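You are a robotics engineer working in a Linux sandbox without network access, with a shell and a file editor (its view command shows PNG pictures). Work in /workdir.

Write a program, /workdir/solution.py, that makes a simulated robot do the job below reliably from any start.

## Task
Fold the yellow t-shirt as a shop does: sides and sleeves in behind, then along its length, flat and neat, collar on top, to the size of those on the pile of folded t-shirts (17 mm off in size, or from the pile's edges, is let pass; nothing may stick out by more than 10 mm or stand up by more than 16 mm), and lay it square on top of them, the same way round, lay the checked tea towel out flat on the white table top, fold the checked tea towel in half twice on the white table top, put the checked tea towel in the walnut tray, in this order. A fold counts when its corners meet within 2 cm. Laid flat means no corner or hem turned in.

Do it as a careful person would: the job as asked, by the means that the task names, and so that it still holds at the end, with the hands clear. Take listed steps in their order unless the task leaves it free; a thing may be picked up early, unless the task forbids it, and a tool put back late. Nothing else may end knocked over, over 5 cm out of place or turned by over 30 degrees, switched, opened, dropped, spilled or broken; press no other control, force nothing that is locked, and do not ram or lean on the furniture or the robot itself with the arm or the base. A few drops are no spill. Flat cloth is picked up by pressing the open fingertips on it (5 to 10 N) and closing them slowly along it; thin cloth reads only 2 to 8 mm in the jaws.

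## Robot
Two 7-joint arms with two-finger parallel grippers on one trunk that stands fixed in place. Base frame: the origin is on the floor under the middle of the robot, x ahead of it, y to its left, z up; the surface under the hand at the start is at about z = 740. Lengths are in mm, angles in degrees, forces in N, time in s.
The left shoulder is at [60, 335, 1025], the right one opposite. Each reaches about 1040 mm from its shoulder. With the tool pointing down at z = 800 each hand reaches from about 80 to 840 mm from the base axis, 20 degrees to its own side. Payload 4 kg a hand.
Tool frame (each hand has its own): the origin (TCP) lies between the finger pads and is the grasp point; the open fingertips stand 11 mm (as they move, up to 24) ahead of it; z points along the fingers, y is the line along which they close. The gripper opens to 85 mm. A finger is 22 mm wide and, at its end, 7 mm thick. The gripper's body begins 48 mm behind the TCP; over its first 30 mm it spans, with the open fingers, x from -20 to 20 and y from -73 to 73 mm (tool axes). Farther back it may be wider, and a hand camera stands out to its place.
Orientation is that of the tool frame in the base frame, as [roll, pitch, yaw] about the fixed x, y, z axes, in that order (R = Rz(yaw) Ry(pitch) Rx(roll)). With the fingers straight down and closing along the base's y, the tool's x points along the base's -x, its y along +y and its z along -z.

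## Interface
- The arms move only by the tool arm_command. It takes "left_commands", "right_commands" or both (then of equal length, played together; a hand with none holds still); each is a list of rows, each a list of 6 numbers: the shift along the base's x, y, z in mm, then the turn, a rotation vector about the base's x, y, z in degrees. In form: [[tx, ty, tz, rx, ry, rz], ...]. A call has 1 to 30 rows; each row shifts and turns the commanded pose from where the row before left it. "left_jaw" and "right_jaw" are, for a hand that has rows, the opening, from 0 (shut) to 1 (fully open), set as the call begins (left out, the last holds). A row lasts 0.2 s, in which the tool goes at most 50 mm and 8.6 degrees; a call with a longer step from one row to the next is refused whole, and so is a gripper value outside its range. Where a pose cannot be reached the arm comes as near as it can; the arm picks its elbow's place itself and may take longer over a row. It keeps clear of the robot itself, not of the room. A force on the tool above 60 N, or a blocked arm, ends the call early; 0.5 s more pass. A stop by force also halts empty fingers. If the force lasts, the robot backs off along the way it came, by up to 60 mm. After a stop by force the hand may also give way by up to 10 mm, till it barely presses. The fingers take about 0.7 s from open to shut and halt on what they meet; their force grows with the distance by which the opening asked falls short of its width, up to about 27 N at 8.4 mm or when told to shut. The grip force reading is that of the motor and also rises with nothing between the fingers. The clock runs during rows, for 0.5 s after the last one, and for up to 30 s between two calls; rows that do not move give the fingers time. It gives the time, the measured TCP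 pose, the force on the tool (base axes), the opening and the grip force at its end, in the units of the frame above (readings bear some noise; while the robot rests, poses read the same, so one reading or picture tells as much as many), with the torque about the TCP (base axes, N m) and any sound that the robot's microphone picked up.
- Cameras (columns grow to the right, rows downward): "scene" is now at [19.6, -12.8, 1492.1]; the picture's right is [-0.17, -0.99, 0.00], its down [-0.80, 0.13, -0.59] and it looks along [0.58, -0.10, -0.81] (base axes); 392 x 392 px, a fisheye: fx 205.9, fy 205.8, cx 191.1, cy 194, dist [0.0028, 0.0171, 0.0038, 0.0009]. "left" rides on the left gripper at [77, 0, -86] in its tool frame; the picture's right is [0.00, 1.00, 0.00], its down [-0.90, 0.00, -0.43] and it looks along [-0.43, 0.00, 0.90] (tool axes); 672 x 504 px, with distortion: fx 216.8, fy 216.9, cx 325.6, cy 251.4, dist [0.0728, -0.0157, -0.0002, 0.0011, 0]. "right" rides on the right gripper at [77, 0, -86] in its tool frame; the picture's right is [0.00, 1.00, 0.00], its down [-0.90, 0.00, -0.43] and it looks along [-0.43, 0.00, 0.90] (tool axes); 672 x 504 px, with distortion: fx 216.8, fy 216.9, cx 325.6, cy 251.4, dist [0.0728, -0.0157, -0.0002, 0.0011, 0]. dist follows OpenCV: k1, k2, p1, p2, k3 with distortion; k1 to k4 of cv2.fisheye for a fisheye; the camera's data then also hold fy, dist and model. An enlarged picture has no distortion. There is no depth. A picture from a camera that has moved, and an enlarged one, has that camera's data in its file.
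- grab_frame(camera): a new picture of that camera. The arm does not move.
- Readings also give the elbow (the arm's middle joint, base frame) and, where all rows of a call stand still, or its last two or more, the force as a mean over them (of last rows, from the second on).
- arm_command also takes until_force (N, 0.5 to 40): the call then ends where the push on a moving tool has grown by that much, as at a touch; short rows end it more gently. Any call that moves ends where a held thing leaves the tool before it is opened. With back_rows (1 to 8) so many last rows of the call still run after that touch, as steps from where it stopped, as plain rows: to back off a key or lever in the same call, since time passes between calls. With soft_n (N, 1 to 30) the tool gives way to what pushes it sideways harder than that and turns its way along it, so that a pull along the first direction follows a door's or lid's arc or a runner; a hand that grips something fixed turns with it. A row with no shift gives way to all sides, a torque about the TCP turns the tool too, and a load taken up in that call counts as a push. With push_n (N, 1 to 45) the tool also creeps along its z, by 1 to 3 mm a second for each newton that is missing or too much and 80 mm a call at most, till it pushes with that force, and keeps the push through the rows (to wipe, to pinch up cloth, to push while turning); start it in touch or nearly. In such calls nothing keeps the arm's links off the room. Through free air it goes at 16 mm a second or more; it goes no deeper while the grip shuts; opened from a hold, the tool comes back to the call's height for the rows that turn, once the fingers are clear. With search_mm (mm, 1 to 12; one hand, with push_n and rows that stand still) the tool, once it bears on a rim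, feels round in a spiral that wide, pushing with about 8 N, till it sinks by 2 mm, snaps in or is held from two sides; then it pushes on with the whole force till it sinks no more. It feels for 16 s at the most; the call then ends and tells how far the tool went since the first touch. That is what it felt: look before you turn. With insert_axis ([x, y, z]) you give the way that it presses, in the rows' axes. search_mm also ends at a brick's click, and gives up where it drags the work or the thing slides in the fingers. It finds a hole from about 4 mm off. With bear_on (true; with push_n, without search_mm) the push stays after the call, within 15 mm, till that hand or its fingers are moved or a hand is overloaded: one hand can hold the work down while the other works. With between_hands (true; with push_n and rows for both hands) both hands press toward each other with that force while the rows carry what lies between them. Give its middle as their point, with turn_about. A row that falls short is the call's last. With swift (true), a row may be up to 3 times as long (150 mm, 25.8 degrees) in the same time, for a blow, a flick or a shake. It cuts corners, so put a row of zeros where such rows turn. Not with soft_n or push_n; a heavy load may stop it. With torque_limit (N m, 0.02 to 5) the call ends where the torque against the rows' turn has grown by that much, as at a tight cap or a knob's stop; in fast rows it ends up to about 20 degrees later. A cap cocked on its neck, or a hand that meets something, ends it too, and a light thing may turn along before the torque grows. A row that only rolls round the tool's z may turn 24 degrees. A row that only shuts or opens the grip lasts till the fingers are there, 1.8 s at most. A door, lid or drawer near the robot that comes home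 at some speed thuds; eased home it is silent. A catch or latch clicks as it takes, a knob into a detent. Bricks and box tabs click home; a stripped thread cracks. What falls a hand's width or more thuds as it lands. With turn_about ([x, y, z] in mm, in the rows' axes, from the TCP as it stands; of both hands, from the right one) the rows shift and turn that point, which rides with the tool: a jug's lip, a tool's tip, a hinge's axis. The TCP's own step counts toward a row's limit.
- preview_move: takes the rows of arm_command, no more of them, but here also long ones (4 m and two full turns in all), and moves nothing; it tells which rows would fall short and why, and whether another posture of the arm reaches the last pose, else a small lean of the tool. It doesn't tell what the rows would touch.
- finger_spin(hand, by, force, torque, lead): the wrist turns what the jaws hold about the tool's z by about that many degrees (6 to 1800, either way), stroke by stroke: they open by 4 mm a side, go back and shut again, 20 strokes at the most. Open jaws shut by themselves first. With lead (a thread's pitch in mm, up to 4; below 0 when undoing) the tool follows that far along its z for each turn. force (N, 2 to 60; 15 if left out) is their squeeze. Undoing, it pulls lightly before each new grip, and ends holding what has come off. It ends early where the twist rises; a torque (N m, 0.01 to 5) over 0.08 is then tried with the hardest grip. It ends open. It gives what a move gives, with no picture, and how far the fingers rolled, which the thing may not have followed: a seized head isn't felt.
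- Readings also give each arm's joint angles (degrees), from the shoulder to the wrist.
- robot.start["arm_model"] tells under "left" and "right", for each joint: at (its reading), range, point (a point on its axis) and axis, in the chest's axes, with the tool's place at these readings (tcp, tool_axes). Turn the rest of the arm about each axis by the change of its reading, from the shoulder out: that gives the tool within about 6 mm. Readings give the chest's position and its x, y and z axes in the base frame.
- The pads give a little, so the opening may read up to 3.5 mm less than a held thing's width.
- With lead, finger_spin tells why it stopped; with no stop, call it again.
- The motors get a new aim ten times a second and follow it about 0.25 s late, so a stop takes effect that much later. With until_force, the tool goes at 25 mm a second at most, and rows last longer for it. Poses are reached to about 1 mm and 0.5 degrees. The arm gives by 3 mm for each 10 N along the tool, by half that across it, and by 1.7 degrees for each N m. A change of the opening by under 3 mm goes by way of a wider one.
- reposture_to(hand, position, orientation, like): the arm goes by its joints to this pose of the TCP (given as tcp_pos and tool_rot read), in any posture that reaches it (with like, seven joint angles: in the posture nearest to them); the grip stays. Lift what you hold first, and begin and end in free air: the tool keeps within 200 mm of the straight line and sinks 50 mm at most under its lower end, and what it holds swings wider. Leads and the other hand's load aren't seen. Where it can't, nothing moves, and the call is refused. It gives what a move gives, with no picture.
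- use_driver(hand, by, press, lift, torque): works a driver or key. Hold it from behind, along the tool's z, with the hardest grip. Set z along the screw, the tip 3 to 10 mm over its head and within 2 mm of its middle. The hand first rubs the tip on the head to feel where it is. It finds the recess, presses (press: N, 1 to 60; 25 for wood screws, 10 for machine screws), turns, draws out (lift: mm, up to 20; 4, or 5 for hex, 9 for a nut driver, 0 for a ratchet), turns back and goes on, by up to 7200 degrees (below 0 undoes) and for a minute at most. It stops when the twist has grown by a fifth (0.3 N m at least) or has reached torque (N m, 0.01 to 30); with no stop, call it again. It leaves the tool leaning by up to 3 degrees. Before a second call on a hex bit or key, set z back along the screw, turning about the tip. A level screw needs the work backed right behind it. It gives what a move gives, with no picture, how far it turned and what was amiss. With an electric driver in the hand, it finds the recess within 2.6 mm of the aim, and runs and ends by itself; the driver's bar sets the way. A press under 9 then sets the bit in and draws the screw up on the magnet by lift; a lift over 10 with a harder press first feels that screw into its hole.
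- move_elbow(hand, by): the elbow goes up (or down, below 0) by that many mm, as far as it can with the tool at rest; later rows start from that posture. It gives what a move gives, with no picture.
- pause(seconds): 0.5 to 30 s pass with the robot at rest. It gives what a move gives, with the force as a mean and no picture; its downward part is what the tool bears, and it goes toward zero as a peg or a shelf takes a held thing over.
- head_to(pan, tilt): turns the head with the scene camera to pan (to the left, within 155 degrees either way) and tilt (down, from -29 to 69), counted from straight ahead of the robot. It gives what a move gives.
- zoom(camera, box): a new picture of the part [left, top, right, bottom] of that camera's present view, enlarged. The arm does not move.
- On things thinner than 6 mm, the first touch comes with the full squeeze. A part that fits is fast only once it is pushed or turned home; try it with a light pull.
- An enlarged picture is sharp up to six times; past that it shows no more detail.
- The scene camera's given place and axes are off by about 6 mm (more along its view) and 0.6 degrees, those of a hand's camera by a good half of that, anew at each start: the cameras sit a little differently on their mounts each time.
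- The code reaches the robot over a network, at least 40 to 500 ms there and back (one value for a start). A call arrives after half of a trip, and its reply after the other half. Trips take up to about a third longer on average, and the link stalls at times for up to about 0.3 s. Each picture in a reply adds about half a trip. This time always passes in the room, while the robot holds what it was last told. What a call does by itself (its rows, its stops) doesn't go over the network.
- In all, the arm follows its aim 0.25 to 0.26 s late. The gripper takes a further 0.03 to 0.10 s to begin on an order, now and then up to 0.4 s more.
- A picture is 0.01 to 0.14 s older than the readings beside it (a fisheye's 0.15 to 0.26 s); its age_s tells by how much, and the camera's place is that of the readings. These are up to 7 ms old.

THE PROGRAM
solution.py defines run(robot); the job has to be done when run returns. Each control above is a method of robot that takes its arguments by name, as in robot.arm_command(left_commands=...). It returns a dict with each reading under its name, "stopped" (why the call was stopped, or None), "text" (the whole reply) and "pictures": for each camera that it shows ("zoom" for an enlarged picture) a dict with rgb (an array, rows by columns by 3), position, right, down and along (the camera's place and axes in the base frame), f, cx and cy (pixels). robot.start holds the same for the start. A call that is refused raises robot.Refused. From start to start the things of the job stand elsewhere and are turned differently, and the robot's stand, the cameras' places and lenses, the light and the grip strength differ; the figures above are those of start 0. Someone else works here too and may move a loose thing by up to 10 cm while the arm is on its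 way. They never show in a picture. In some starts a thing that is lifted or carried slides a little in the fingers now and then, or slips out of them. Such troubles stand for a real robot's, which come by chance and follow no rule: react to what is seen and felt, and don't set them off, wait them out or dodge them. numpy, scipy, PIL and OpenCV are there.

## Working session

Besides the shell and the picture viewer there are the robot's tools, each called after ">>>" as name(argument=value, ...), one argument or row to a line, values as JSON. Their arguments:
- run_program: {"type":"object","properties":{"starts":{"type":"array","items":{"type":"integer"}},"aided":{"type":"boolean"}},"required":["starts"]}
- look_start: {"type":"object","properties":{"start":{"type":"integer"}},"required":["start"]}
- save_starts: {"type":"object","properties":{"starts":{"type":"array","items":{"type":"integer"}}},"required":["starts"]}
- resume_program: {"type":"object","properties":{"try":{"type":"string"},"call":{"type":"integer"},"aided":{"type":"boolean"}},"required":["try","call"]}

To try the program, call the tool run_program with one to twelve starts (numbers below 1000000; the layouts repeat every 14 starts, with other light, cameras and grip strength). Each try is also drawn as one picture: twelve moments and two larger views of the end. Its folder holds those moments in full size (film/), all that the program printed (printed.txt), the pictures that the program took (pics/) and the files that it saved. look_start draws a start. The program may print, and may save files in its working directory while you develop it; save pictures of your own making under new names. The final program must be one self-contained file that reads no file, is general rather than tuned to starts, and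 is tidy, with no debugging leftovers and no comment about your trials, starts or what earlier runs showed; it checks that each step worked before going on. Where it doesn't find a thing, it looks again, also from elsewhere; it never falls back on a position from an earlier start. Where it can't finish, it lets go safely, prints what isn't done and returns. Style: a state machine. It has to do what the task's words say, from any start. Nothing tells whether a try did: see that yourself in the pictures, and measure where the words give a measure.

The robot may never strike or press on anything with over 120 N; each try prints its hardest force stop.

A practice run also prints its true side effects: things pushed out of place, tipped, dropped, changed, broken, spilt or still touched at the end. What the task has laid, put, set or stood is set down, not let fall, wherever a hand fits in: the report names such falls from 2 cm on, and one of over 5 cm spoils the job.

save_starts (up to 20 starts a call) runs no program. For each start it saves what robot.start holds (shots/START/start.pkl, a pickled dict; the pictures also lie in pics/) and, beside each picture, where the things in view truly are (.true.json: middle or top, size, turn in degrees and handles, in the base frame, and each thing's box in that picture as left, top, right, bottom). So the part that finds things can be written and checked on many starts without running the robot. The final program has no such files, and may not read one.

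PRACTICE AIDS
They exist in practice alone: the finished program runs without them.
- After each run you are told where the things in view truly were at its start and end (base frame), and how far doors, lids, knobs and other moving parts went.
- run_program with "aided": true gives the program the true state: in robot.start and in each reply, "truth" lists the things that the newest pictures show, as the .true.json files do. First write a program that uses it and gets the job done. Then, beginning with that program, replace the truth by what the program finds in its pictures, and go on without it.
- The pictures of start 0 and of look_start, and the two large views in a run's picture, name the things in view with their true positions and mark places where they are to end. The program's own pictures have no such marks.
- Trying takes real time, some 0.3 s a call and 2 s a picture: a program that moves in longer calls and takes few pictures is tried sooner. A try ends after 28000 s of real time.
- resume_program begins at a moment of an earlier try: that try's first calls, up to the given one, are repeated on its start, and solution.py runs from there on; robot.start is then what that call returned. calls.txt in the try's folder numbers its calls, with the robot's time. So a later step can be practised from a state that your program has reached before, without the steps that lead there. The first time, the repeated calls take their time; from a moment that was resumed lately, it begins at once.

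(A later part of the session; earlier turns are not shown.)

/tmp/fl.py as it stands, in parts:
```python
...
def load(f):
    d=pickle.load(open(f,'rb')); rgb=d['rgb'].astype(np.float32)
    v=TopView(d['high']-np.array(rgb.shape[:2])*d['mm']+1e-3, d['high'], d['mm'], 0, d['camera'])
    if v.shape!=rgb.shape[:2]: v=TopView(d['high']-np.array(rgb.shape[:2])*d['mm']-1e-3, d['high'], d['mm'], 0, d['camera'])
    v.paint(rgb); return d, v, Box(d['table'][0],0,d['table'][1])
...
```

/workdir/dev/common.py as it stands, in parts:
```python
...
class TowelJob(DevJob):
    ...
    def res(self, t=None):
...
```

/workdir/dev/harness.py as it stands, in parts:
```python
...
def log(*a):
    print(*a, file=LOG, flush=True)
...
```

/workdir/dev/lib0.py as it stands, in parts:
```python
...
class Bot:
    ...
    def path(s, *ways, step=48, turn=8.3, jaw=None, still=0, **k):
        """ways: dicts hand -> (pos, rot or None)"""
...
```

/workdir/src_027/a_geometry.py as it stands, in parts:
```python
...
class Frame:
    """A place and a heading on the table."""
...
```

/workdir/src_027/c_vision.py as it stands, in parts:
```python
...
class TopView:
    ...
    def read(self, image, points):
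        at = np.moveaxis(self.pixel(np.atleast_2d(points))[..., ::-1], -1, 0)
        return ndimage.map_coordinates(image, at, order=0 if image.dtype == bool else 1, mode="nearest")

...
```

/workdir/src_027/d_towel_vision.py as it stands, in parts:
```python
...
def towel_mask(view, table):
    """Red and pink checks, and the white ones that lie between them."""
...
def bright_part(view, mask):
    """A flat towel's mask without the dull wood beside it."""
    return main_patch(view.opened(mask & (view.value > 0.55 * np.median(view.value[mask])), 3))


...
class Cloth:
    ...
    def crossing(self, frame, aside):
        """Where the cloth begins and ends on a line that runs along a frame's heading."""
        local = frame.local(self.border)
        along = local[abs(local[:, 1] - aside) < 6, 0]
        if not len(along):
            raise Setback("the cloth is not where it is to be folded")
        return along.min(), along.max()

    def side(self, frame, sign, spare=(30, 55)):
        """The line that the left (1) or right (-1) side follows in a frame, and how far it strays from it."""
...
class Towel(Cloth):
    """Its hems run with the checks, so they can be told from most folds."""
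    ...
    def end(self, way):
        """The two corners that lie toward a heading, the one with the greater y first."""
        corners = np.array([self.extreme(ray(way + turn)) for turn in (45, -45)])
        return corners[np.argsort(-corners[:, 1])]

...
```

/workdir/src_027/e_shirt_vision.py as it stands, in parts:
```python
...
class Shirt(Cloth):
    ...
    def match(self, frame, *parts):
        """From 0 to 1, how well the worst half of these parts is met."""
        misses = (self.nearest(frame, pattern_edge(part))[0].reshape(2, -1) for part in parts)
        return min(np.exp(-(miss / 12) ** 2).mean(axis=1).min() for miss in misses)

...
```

View /workdir/viz/m.jpg

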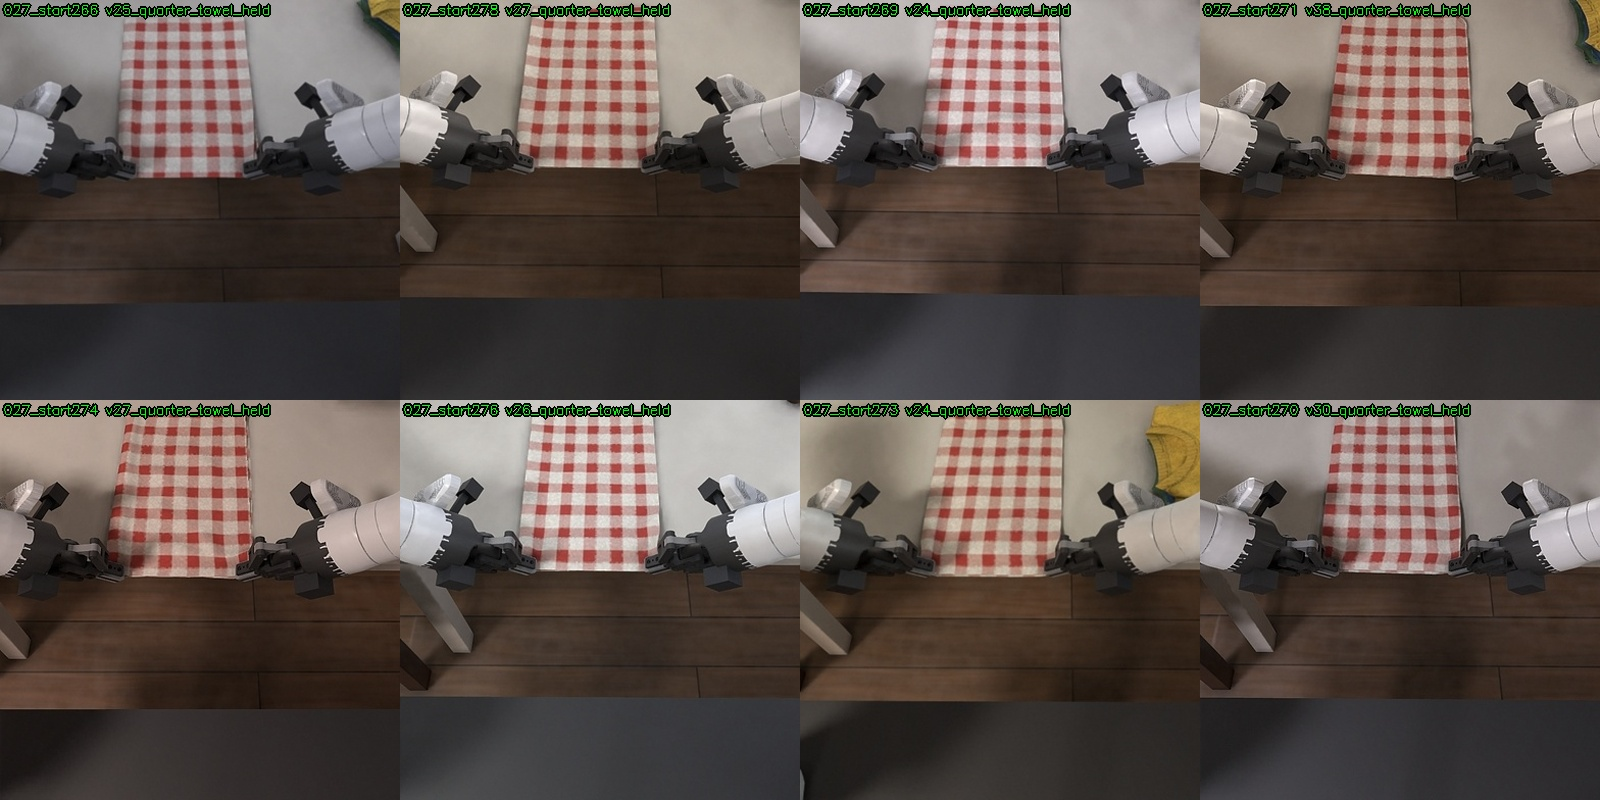

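```bash
cd /workdir && cat > /tmp/h3.py <<'E'
import glob, ast, sys, re, numpy as np
for st in ('halve','quarter'):
  for d in sorted(sum((glob.glob(a) for a in sys.argv[1:]), [])):
    L = open(d + '/log.txt').read().split('\n')
    for i, l in enumerate(L):
        if l.startswith('STATE ' + st):
            g=lambda x: np.array(ast.literal_eval(x[12:])['own_corners']); g2=lambda x: np.array(ast.literal_eval(x[12:])['corners'])
            x0=[x for x in L[:i] if x.startswith('   T checke')][-1]; c = g(x0)
            k = [k for k, x in enumerate(L[i:]) if x.startswith('RES')]
            if not k or any('SETBACK' in x for x in L[i:i + k[0]]): continue
            Ts=[x for x in L[i:i + k[0]] if x.startswith('   T checke')]
            h,e=g(Ts[0]),g(Ts[-1]); far=np.argsort(c[:,0])[2:]; near=np.argsort(c[:,0])[:2]
            def fl(x):
                q=g2(x); q=q[np.argsort(q[:,0])[2:]]; return q[q[:,1].argmax(),:2]
            print(st[0],d[-3:],'far: at grip',(h-c)[far,:2].tolist(),'in arc',(e-h)[far,:2].tolist(),'near at grip',(h-c)[near].tolist(), 'farleft', (fl(Ts[0])-fl(x0)).tolist() if st[0]=='q' else '')
E
python3 /tmp/h3.py 'runs/027*' | sed 's/, /,/g'
```

```text
h 266 far: at grip [[-2,0],[-1,0]] in arc [[3,2],[1,-1]] near at grip [[-4,-9,27],[-5,8,28]] farleft 
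h 268 far: at grip [[-5,-2],[-3,-2]] in arc [[0,-1],[1,3]] near at grip [[-1,-8,27],[-1,8,22]] farleft 
h 269 far: at grip [[-1,0],[-1,0]] in arc [[4,-2],[1,2]] near at grip [[1,-8,21],[-2,8,24]] farleft 
h 270 far: at grip [[0,0],[-1,1]] in arc [[1,-1],[5,-1]] near at grip [[-2,-7,24],[1,4,26]] farleft 
h 271 far: at grip [[0,0],[0,0]] in arc [[7,-3],[5,1]] near at grip [[-9,9,35],[2,-13,24]] farleft 
h 272 far: at grip [[0,0],[0,0]] in arc [[1,0],[1,-1]] near at grip [[1,-4,16],[-3,6,28]] farleft 
h 273 far: at grip [[-1,0],[-1,0]] in arc [[4,1],[1,-3]] near at grip [[1,8,25],[-4,-8,23]] farleft 
h 274 far: at grip [[-3,-1],[-2,0]] in arc [[1,-2],[0,0]] near at grip [[-2,6,20],[-1,-2,27]] farleft 
h 275 far: at grip [[0,0],[0,0]] in arc [[0,1],[5,1]] near at grip [[1,-7,22],[-4,7,26]] farleft 
h 276 far: at grip [[-3,-2],[-2,-1]] in arc [[1,0],[1,3]] near at grip [[-1,-7,21],[-2,7,23]] farleft 
h 278 far: at grip [[0,0],[-1,0]] in arc [[0,3],[1,-1]] near at grip [[0,-9,19],[-2,8,29]] farleft 
q 266 far: at grip [[0,0],[0,0]] in arc [[3,0],[3,0]] near at grip [[-1,4,18],[-2,10,28]] farleft [0,0]
q 268 far: at grip [[-6,-4],[-6,-3]] in arc [[3,1],[3,0]] near at grip [[-4,7,24],[-5,7,16]] farleft [-7,-4]
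q 269 far: at grip [[-8,-5],[-9,-4]] in arc [[2,-1],[1,-1]] near at grip [[-1,7,21],[-5,7,26]] farleft [-6,-4]
q 270 far: at grip [[-2,0],[-2,0]] in arc [[4,1],[6,-2]] near at grip [[-3,7,-5],[-3,7,7]] farleft [-2,0]
q 271 far: at grip [[-8,-3],[-8,-4]] in arc [[1,0],[1,0]] near at grip [[-1,6,7],[-1,7,10]] farleft [-6,-3]
q 272 far: at grip [[-5,-3],[-5,-3]] in arc [[0,-1],[1,-3]] near at grip [[1,5,11],[-1,10,27]] farleft [-5,-3]
q 273 far: at grip [[-2,1],[-2,1]] in arc [[5,-1],[4,0]] near at grip [[-1,8,22],[-3,7,28]] farleft [-3,1]
q 274 far: at grip [[-7,-4],[-8,-3]] in arc [[1,0],[5,-4]] near at grip [[0,9,16],[0,7,19]] farleft [-3,-3]
q 275 far: at grip [[-3,-1],[-2,-1]] in arc [[1,-1],[0,-1]] near at grip [[-2,7,19],[-6,8,23]] farleft [-2,-1]
q 276 far: at grip [[-4,0],[-4,0]] in arc [[6,1],[7,1]] near at grip [[-3,9,20],[-4,9,20]] farleft [-3,1]
q 278 far: at grip [[-2,1],[-2,2]] in arc [[8,0],[9,0]] near at grip [[0,8,23],[3,9,20]] farleft [-3,2]
```

```bash
cd /workdir && cat /tmp/z.py | head -20; python3 /tmp/z.py 027_start267 16 17 19 21 22 23 24 26 28 30 32; python3 dev/r.py runs/027_start267 | cut -c1-600; grep -E "NOTE lift|^RES" runs/027_start267/log.txt | cut -c1-170 | sed 's/, /,/g' | tail -32
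```

```text
import sys; sys.path.insert(0,'/tmp')
from fl import *
ims=[]
for n in sys.argv[2:]:
    f=glob.glob('/workdir/runs/%s/v%s_*.pkl'%(sys.argv[1],n))[0]; d,v,tb=load(f)
    im=cv2.resize(np.clip(v.rgb[:,:,::-1]*170,0,255).astype(np.uint8),None,fx=1.5,fy=1.5,interpolation=cv2.INTER_CUBIC)
    for i,c in enumerate(d['truth']['own_corners']):
        p=(v.pixel(np.array(c[:2]))*1.5).astype(int).tolist(); cv2.circle(im,p,3,(255,0,0),-1); cv2.putText(im,'%d z%d'%(i,c[2]-740),(p[0]+4,p[1]-6),0,.5,(255,0,0),1)
    ims.append(np.pad(im,((0,max(0,780-im.shape[0])),(0,4),(0,0)))[:780])
cv2.imwrite('/workdir/viz/m.jpg',np.hstack(ims))
start267 FAULT folded shirt p14:38 LF437 p15:73 LT223 p16:80 LT347 p17:87(-6) LT239 p18:88(-6) S0 S2 p19:88(-11) LT239 p20:88(-24) S0 S2 p21:90(-25) LT LT368 p22:90(-18) S0 S2 p23:90(-10) LT240 p24:91(1) S0 S2 p25:91(2) LT231 p26:90(-2) S0 S2 p27:90(1) LT LT349 p28:90(-10) S0 S2 p29:91(-14) LT242 p30:91(1) S0 S2 p31:91(0) LT363 p32:90(3) S0 S2
RES spread_ p14 c190 0.38 top 48
NOTE lift False [[1023,397],[656,284]]
RES spread_ p15 c208 0.73 top 31
NOTE lift True [[523,-26],[790,-108]]
RES spread_ p16 c232 0.8 top 31
NOTE lift True [[760,190],[372,149]]
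RES spread_ p17 c256 0.87 top 30 sides [-8,-89,-8,-83] z [9,1,2,16] D -6 vis 86 [-58,6,-67,-10] [9,10,-11,-2] D -2
NOTE lift True [[468,-119],[768,-127]]
RES spread_ p18 c282 0.88 top 20 sides [-2,-77,-6,-75] z [6,1,1,1] D -6 vis 88 [-44,-9,-52,-17] [13,1,-8,9] D -5
RES spread_ p19 c313 0.88 top 16 sides [0,-85,-9,-82] z [6,2,2,1] D -11 vis 88 [-43,-6,-55,-11] [8,2,-4,8] D -2
NOTE lift True [[867,-125],[875,163]]
RES spread_ p20 c333 0.88 top 16 sides [-1,-90,-18,-63] z [5,2,11,1] D -24 vis 89 [-35,-7,-42,-20] [-7,5,8,3] D 4
RES spread_ p21 c364 0.9 top 15 sides [0,-89,-11,-63] z [5,2,4,1] D -25 vis 89 [-40,-19,-38,-4] [7,3,-7,4] D 2
NOTE lift True [[855,160],[458,163]]
NOTE lift True [[855,160],[458,163]]
RES spread_ p22 c386 0.9 top 15 sides [-12,-66,-2,-66] z [11,2,4,1] D -18 vis 88 [-41,4,-49,-11] [6,10,-12,-3] D 8
RES spread_ p23 c414 0.9 top 11 sides [-7,-65,0,-63] z [7,2,3,1] D -10 vis 89 [-42,-2,-39,-8] [6,6,-9,-3] D 6
NOTE lift True [[446,-122],[738,-131]]
RES spread_ p24 c437 0.91 top 16 sides [0,-66,-13,-58] z [4,1,11,1] D 1 vis 89 [-33,-5,-42,-11] [-9,4,6,-2] D -7
RES spread_ p25 c468 0.91 top 9 sides [-1,-64,-6,-60] z [4,1,4,1] D 2 vis 89 [-36,-6,-39,-9] [-9,4,6,-2] D -4
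NOTE lift True [[861,-121],[853,164]]
RES spread_ p26 c485 0.9 top 18 sides [0,-68,-15,-62] z [5,1,1,1] D -2 vis 88 [-34,-5,-35,-28] [-6,3,6,1] D 2
RES spread_ p27 c516 0.9 top 13 sides [-4,-64,-6,-68] z [7,2,1,1] D 1 vis 88 [-41,-9,-38,-16] [-6,7,5,-2] D -1
NOTE lift True [[465,-136],[862,-120]]
NOTE lift True [[465,-136],[862,-120]]
RES spread_ p28 c534 0.9 top 19 sides [-2,-85,-1,-60] z [5,1,1,1] D -10 vis 88 [-34,-10,-57,-5] [8,4,5,-14] D 13
RES spread_ p29 c562 0.91 top 15 sides [0,-87,-1,-60] z [5,2,1,1] D -14 vis 89 [-34,-7,-57,-2] [5,5,1,-9] D 6
NOTE lift True [[772,246],[481,271]]
RES spread_ p30 c584 0.91 top 20 sides [1,-70,-11,-62] z [5,1,10,1] D 1 vis 90 [-30,-4,-33,-20] [-3,5,5,-6] D 2
RES spread_ p31 c615 0.91 top 11 sides [2,-67,-5,-62] z [4,1,1,1] D 0 vis 90 [-35,-2,-43,-16] [-3,6,5,-2] D -1
NOTE lift True [[856,160],[455,153]]
RES spread_ p32 c637 0.9 top 16 sides [-8,-56,-10,-76] z [13,1,9,1] D 3 vis 88 [-58,-18,-34,-5] [4,3,6,0] D -12
```

View /workdir/viz/m.jpg

```text
read_image /workdir/viz/m.jpg failed: ret.returncode=1, ret.stderr=b'convert: the picture is 6996x780 pixels; each side may be at most 4096\n'
```

```bash
cd /workdir && python3 - <<'E'
import cv2,numpy as np
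im=cv2.imread('viz/m.jpg'); w=im.shape[1]//2
cv2.imwrite('viz/m.jpg',cv2.resize(np.vstack([im[:,:w],im[:,w:2*w]]),None,fx=.57,fy=.57,interpolation=cv2.INTER_AREA))
E
```

```text
(no output)
```

View /workdir/viz/m.jpg

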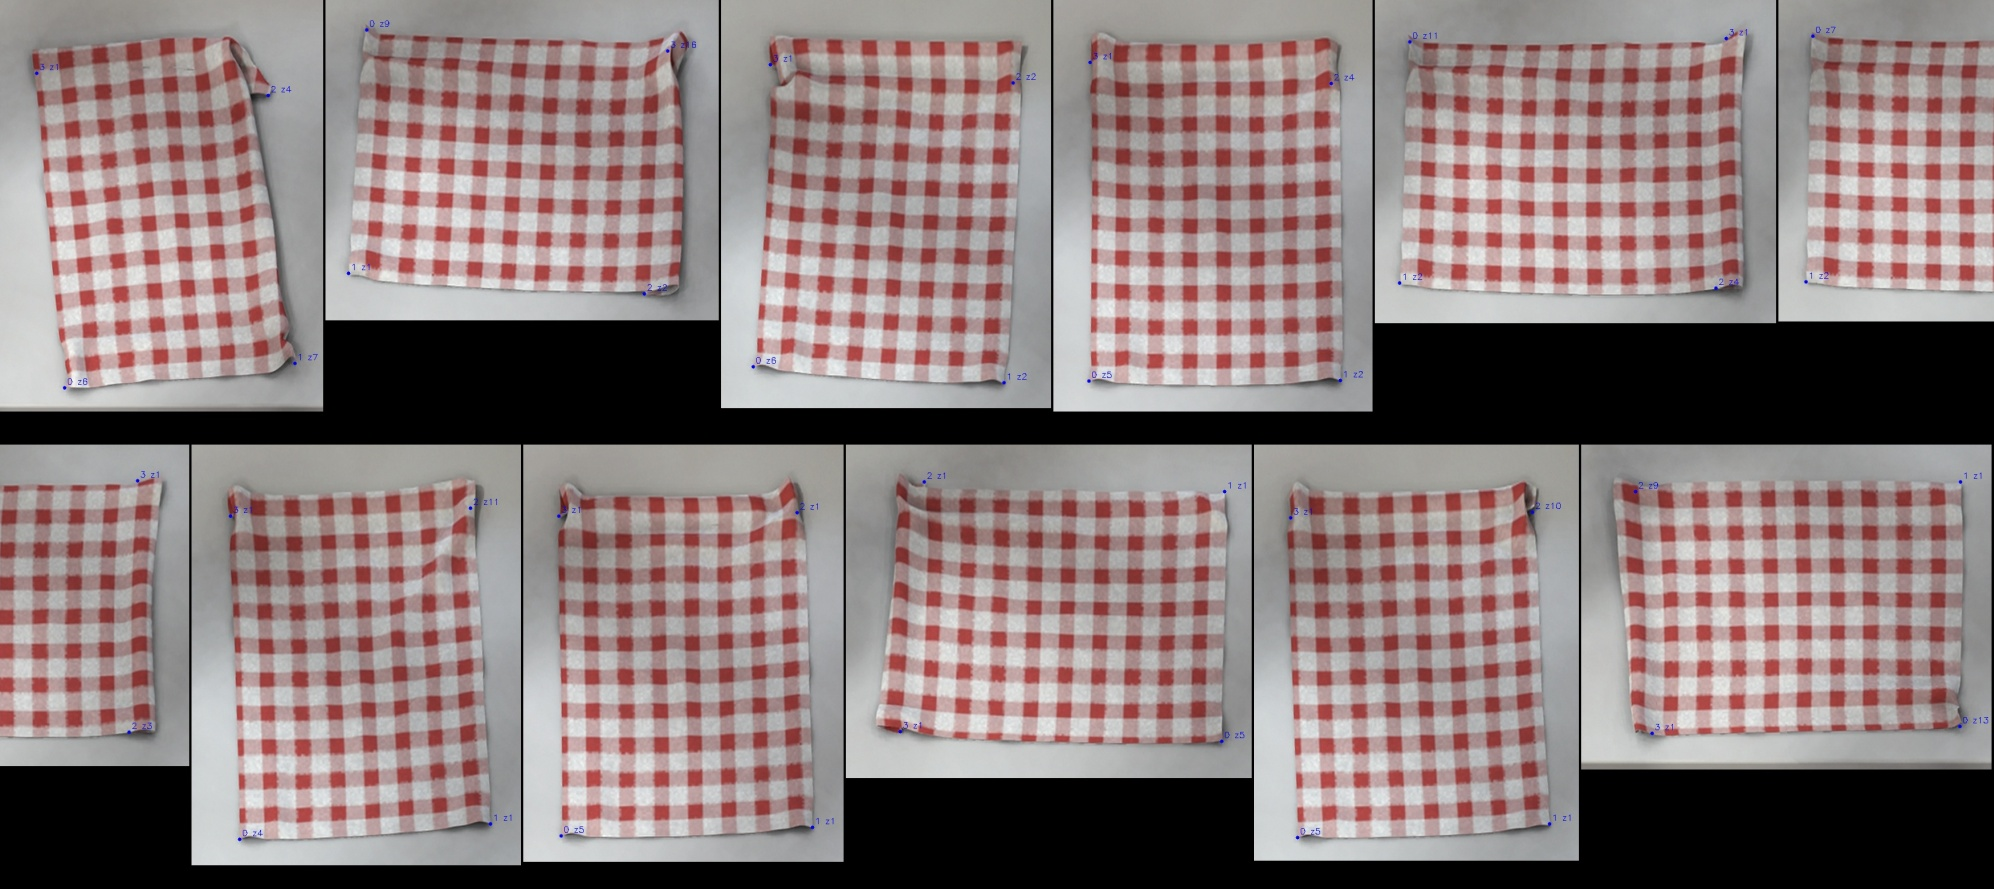

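```bash
cd /workdir && python3 /tmp/z.py 027_start275 17 21 23 24 25 28; python3 - <<'E'
import cv2
im=cv2.imread('/workdir/viz/m.jpg'); cv2.imwrite('/workdir/viz/m.jpg',cv2.resize(im,None,fx=.52,fy=.52,interpolation=cv2.INTER_AREA))
E
```

```text
(no output)
```

View /workdir/viz/m.jpg

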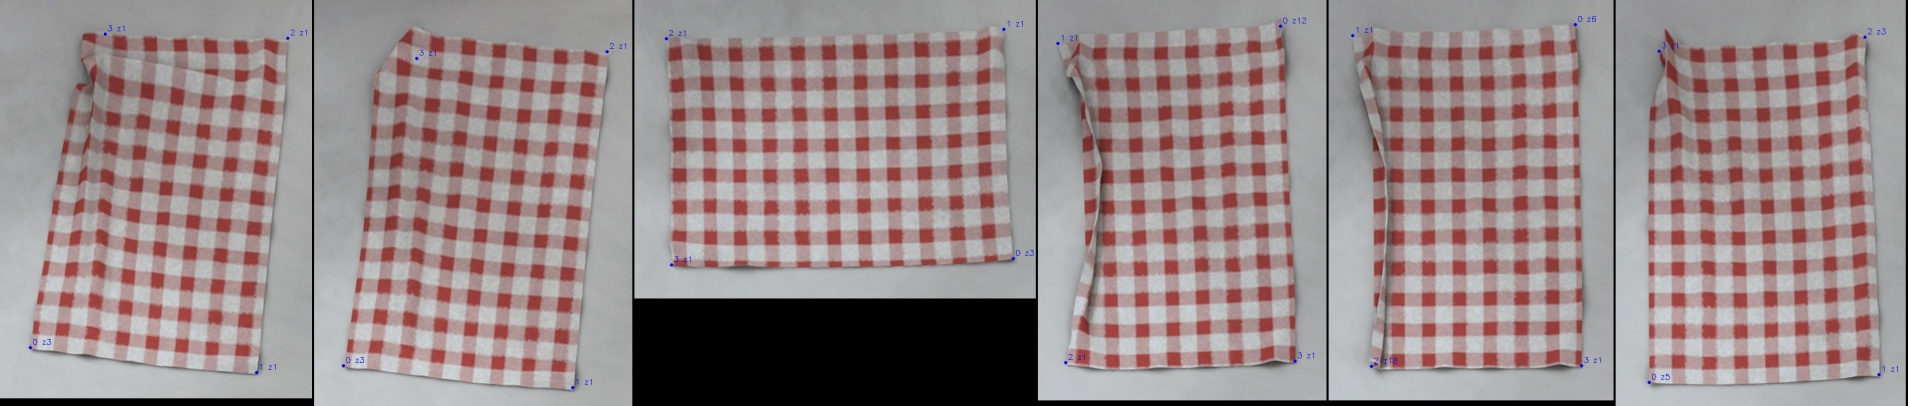

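```bash
cd /workdir && cat /tmp/gw.py; python3 - <<'E'
import glob,re
for d in sorted(glob.glob('/workdir/runs/019*')+glob.glob('/workdir/runs/021*')+glob.glob('/workdir/runs/027*')):
    L=open(d+'/log.txt').read().split('\n'); out=[]
    for i,l in enumerate(L):
        if l.startswith(('STATE fold_first','STATE fold_second','STATE fold_onto')):
            seg=[]
            for x in L[i+1:]:
                if x.startswith('STATE'): break
                seg.append(x)
            k=[j for j,x in enumerate(seg) if x.startswith('PIC')]
            W=[(x.split()[0],float(re.search(r' w([\d.-]+)',x).group(1)),int(re.search(r' g(-?\d+)',x).group(1))) for x in seg if re.match(r'      [lr] \[',x)]
            last=max([j for j,w in enumerate(W) if w[1]>33]+[0]); W=[w for w in W[last:] if w[1]<12]
            out.append(l[11:15]+' '+' '.join(h+'%.1f/%.1f'%([w for w in W if w[0]==h][0][1],[w for w in W if w[0]==h][-1][1]) for h in 'lr' if any(w[0]==h for w in W)))
    m=re.findall(r'NOTE strip \[.*?\] \S+ (.*)','\n'.join(L))
    if out: print(d[-12:].strip('/s'),' | '.join(out),m[:1])
E
```

```text
import sys,glob,re
for d in sorted(glob.glob('runs/01[4-9]*')+glob.glob('runs/02*')):
    try: L=open(d+'/log.txt').read()
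    except: continue
    out=[]
    for seg in L.split('STATE ')[1:]:
        n=seg.split()[0]
        if n in('fold_first_side','fold_second_side','fold_onto_pile'):
            parts=re.split(r'\nPIC ',seg)
            for p,q in zip(parts,parts[1:]):
                if 'push_n' in p:
                    w=re.findall(r' ([lr]) \[.*? w([\d.]+) g(\d+)',p)[-2:]; out.append(n[5:8]+' '+'/'.join(x[1] for x in w)+('*' if len(re.findall(r"jaw': 0.0, [^\n]*push_n",p))>1 else ''))
        if n in('fold_second_side','fetch_pile','check_shirt'):
            t=re.findall(r"top_z': (\d+)",seg)[:1]; out.insert(len(out)-(n=='fold_second_side'),'(%s)'%(int(t[0])-740 if t else ''))
    if out: print(d[5:],*out)
019_start140 firs l4.4/3.7 r4.0/3.1 | seco l4.0/3.2 r4.3/3.7 | onto l5.9/5.1 r4.0/3.6 ['[438, 194] [183, 187] 4 4']
019_start141 firs l3.6/3.6 r3.6/2.9 | seco l4.4/4.0 r2.9/2.9 | onto l7.3/4.7 r4.7/4.0 ['[438, 195] [181, 182] 6 6']
019_start142 firs l3.7/3.1 r3.8/3.2 | seco l3.3/3.3 r3.2/3.2 | onto l5.2/4.2 r6.6/4.7 ['[434, 195] [188, 186] 4 5']
019_start143 firs l3.7/3.4 r3.0/2.8 | seco l3.6/3.8 r3.3/3.3 | onto  | onto l4.8/4.4 r6.6/4.9 ['[437, 199] [185, 186] 11 2']
019_start144 firs l3.3/3.3 r3.2/3.2 | seco l4.0/3.3 r3.7/3.3 | onto l7.1/6.8 r7.2/6.4 ['[437, 198] [181, 191] 2 3']
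019_start145 firs l5.9/3.0 r3.6/2.9 | seco l3.1/3.1 r4.5/4.0 | onto l5.8/5.8 r5.5/5.5 ['[438, 194] [175, 186] 3 5']
019_start146 firs l3.2/3.2 r3.1/3.0 | seco l3.2/3.2 r3.6/3.6 | onto l6.0/6.0 r5.4/4.9 ['[440, 199] [182, 190] 4 5']
019_start147 firs l4.1/4.1 r5.8/3.0 | seco l6.0/3.1 r4.1/3.1 | onto l5.4/5.3 r5.1/4.2 ['[439, 192] [186, 181] 5 4']
019_start149 firs l3.2/3.2 r5.9/3.3 | seco l3.5/3.5 r3.3/3.3 | onto l3.1/3.1 r6.0/5.0 ['[436, 197] [182, 185] 6 3']
019_start150 firs l3.5/4.2 r6.4/2.9 | seco l3.1/3.1 r4.0/4.0 | onto  | onto  | onto  | onto  | onto  | onto  ['[440, 198] [181, 189] 6 3']
019_start151 firs l3.4/3.4 r3.2/3.2 | seco l3.1/3.1 r3.7/3.7 | onto  | onto  | onto  | onto  | onto l6.2/3.9 r6.3/5.9 ['[435, 194] [177, 186] 3 5']
019_start153 firs l3.8/3.7 r3.5/2.8 | seco l5.8/3.4 r3.3/3.3 | onto l7.6/5.3 r5.6/5.2 ['[438, 192] [178, 179] 4 10']
021_start154 firs l3.6/3.6 r3.7/3.2 | seco l4.0/3.6 r3.3/3.3 | onto l8.2/4.1 r7.1/4.6 ['[439, 191] [187, 179] 4 3']
021_start158 firs l5.1/2.9 r3.5/3.5 | seco l3.4/3.0 r3.6/3.6 | onto l4.3/4.3 r5.1/5.1 ['[440, 189] [179, 175] 7 5']
021_start160 firs l3.1/3.1 r3.7/3.4 | seco l3.1/3.1 r4.0/2.6 | onto l5.7/5.0 r6.6/5.5 ['[434, 189] [184, 170] 4 3']
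021_start164 firs l5.3/3.7 r3.1/3.1 | seco l3.3/3.3 r3.8/3.0 | onto l6.0/5.1 r5.7/4.9 ['[436, 186] [178, 178] 2 3']
027_start266 firs l3.8/3.8 r3.6/3.6 | seco l3.6/3.6 r3.3/3.3 | onto l5.7/4.4 r6.1/4.9 ['[439, 185] [181, 177] 3 4']
027_start267 firs l4.5/3.0 r3.7/3.7 | seco l3.3/3.3 r3.5/3.5 | onto l6.1/6.1 r6.4/4.4 ['[434, 179] [176, 169] 2 3']
027_start268 firs l3.5/3.5 r3.9/3.4 | seco l3.1/3.1 r4.2/3.4 | onto l6.1/4.8 r6.7/6.4 ['[442, 187] [183, 169] 5 4']
027_start269 firs l3.7/3.2 r4.4/3.4 | seco l3.1/3.1 r3.7/3.7 | onto l5.8/5.3 r3.8/3.8 ['[441, 186] [179, 171] 3 7']
027_start270 firs l4.0/4.0 r3.9/3.0 | seco l4.1/3.4 r4.3/3.6 | onto l6.0/5.1 r4.5/4.5 ['[436, 187] [178, 178] 4 3']
027_start271 firs l3.8/3.1 r5.5/3.3 | seco l3.9/3.4 r3.9/2.8 | onto l6.9/6.4 r6.6/3.4 ['[443, 194] [179, 180] 5 6']
027_start272 firs l3.6/3.6 r4.0/3.4 | seco l3.6/3.6 r3.6/3.6 | onto l3.8/3.4 r4.9/4.4 ['[433, 180] [178, 156] 4 6']
027_start273 firs l4.0/3.2 r2.2/2.2 | seco l3.2/3.2 r4.2/4.2 | onto l3.8/3.8 r4.8/4.0 ['[442, 197] [195, 158] 6 10']
027_start274 firs l3.5/3.3 r3.0/3.0 | seco l4.2/3.4 r4.0/4.0 | onto l4.4/4.2 r5.2/4.8 ['[439, 177] [168, 167] 4 3']
027_start275 firs l3.4/3.4 r5.7/2.7 | seco l3.5/3.2 r4.0/4.0 | onto l5.6/5.2 r6.5/3.9 ['[431, 187] [181, 179] 6 3']
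027_start276 firs l3.6/3.0 r3.6/3.6 | seco l4.1/3.4 r3.2/3.2 | onto l5.8/5.0 r6.6/4.5 ['[439, 184] [176, 178] 3 3']
027_start278 firs l5.4/3.2 r3.3/3.3 | seco l3.3/3.3 r3.6/2.9 | onto l6.8/4.4 r6.1/3.6 ['[438, 188] [183, 177] 4 7']
```

```bash
cd /workdir && cat > /tmp/h4.py <<'E'
import sys; sys.path.insert(0,'/tmp')
from fl import *
import ast
R=[]
for r in sorted(sum((glob.glob('/workdir/'+a) for a in sys.argv[1:]),[])):
    L=open(r+'/log.txt').read().split('\n')
    for i,l in enumerate(L):
        if not l.startswith('STATE halve'): continue
        k=[k for k,x in enumerate(L[i:]) if x.startswith('RES')]
        if not k or any('SETBACK' in x for x in L[i:i+k[0]]): continue
        pic=int([x for x in L[:i] if x.startswith('PIC')][-1].split()[1])
        d,v,tb=load(glob.glob(r+'/v%02d_*.pkl'%pic)[0]); t=Towel(v,bright_part(v,towel_mask(v,tb)),tb,4)
        c=np.array(d['truth']['own_corners'])-[0,0,740]
        e=np.array(ast.literal_eval([x for x in L[i:i+k[0]] if x.startswith('   T checke')][-1][12:])['own_corners'])-[0,0,740]
        o=sorted(np.argsort(c[:,0])[:2],key=lambda j:-c[j,1]); m=[3-j for j in o]
        far,near=t.end(0),t.end(180); gx=tb.origin[0]-345-19
        F=Frame((0,0),0); prof=np.array([t.crossing(F,y)[1] for y in far[:,1]-[18,-18]])
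        ahead=far[:,0]+6+np.clip(near[:,0]-gx,-10,4)
        err=(e[o]-c[m])[:,:2]  # without slip
        sl=np.mean([t.side(F,s,(15,15))[0][0] for s in (1,-1)])*436
        for j in (0,1): R.append([ahead[j]-err[j,0]-gx,far[j,0]-gx,prof[j]-gx,prof.mean()-gx,near[j,0]-gx,near[:,0].mean()-gx,err[j,0],err[:,1].mean(),(far-near)[:,1].mean(),sl,err[j,1]*(1-2*j)])
R=np.array(R); print('now',R[:,6].mean(),R[:,6].std(),'means',R.mean(0).round(1))
for cols in ([4],[1,4],[2,4],[3,4],[1,2,4],[2,3,4],[2,4,5],[2]):
    A=np.c_[R[:,cols],np.ones(len(R))]; w=np.linalg.lstsq(A,R[:,0],rcond=None)[0]; res=A@w-R[:,0]; print(cols,w.round(2),res.std().round(2),abs(res).max().round())
need=R[:,8]-R[:,7]; print('y now',R[:,7].mean(),R[:,7].std())
for cols in ([8],[9],[8,9],[]):
    A=np.c_[R[:,cols],np.ones(len(R))]; w=np.linalg.lstsq(A,need,rcond=None)[0]; res=A@w-need; print(cols,w.round(2),res.std().round(2),abs(res).max().round())
E
python3 /tmp/h4.py 'runs/025*' 'runs/027*'
```

```text
now 0.9347826086956522 4.360904243652484 means [427.  425.4 428.1 428.1  -3.5  -3.5   0.9  -0.9  -0.7  -1.    0.6]
[4] [  1.65 432.8 ] 3.19 8.0
[1, 4] [2.5000e-01 1.6400e+00 3.2539e+02] 3.05 8.0
[2, 4] [2.3000e-01 1.6400e+00 3.3611e+02] 3.13 8.0
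[3, 4] [2.8000e-01 1.6700e+00 3.1235e+02] 3.12 8.0
[1, 2, 4] [2.2000e-01 8.0000e-02 1.6400e+00 3.0284e+02] 3.04 8.0
[2, 3, 4] [8.0000e-02 2.0000e-01 1.6600e+00 3.1247e+02] 3.11 8.0
[2, 4, 5] [2.3000e-01 1.6400e+00 0.0000e+00 3.3605e+02] 3.13 8.0
[2] [2.9000e-01 3.0321e+02] 5.03 12.0
y now -0.9130434782608695 2.3482286289375267
[8] [0.91 0.86] 2.31 5.0
[9] [0.98 1.22] 2.7 5.0
[8, 9] [0.64 0.35 1.02] 2.17 5.0
[] [0.26] 5.17 14.0
```

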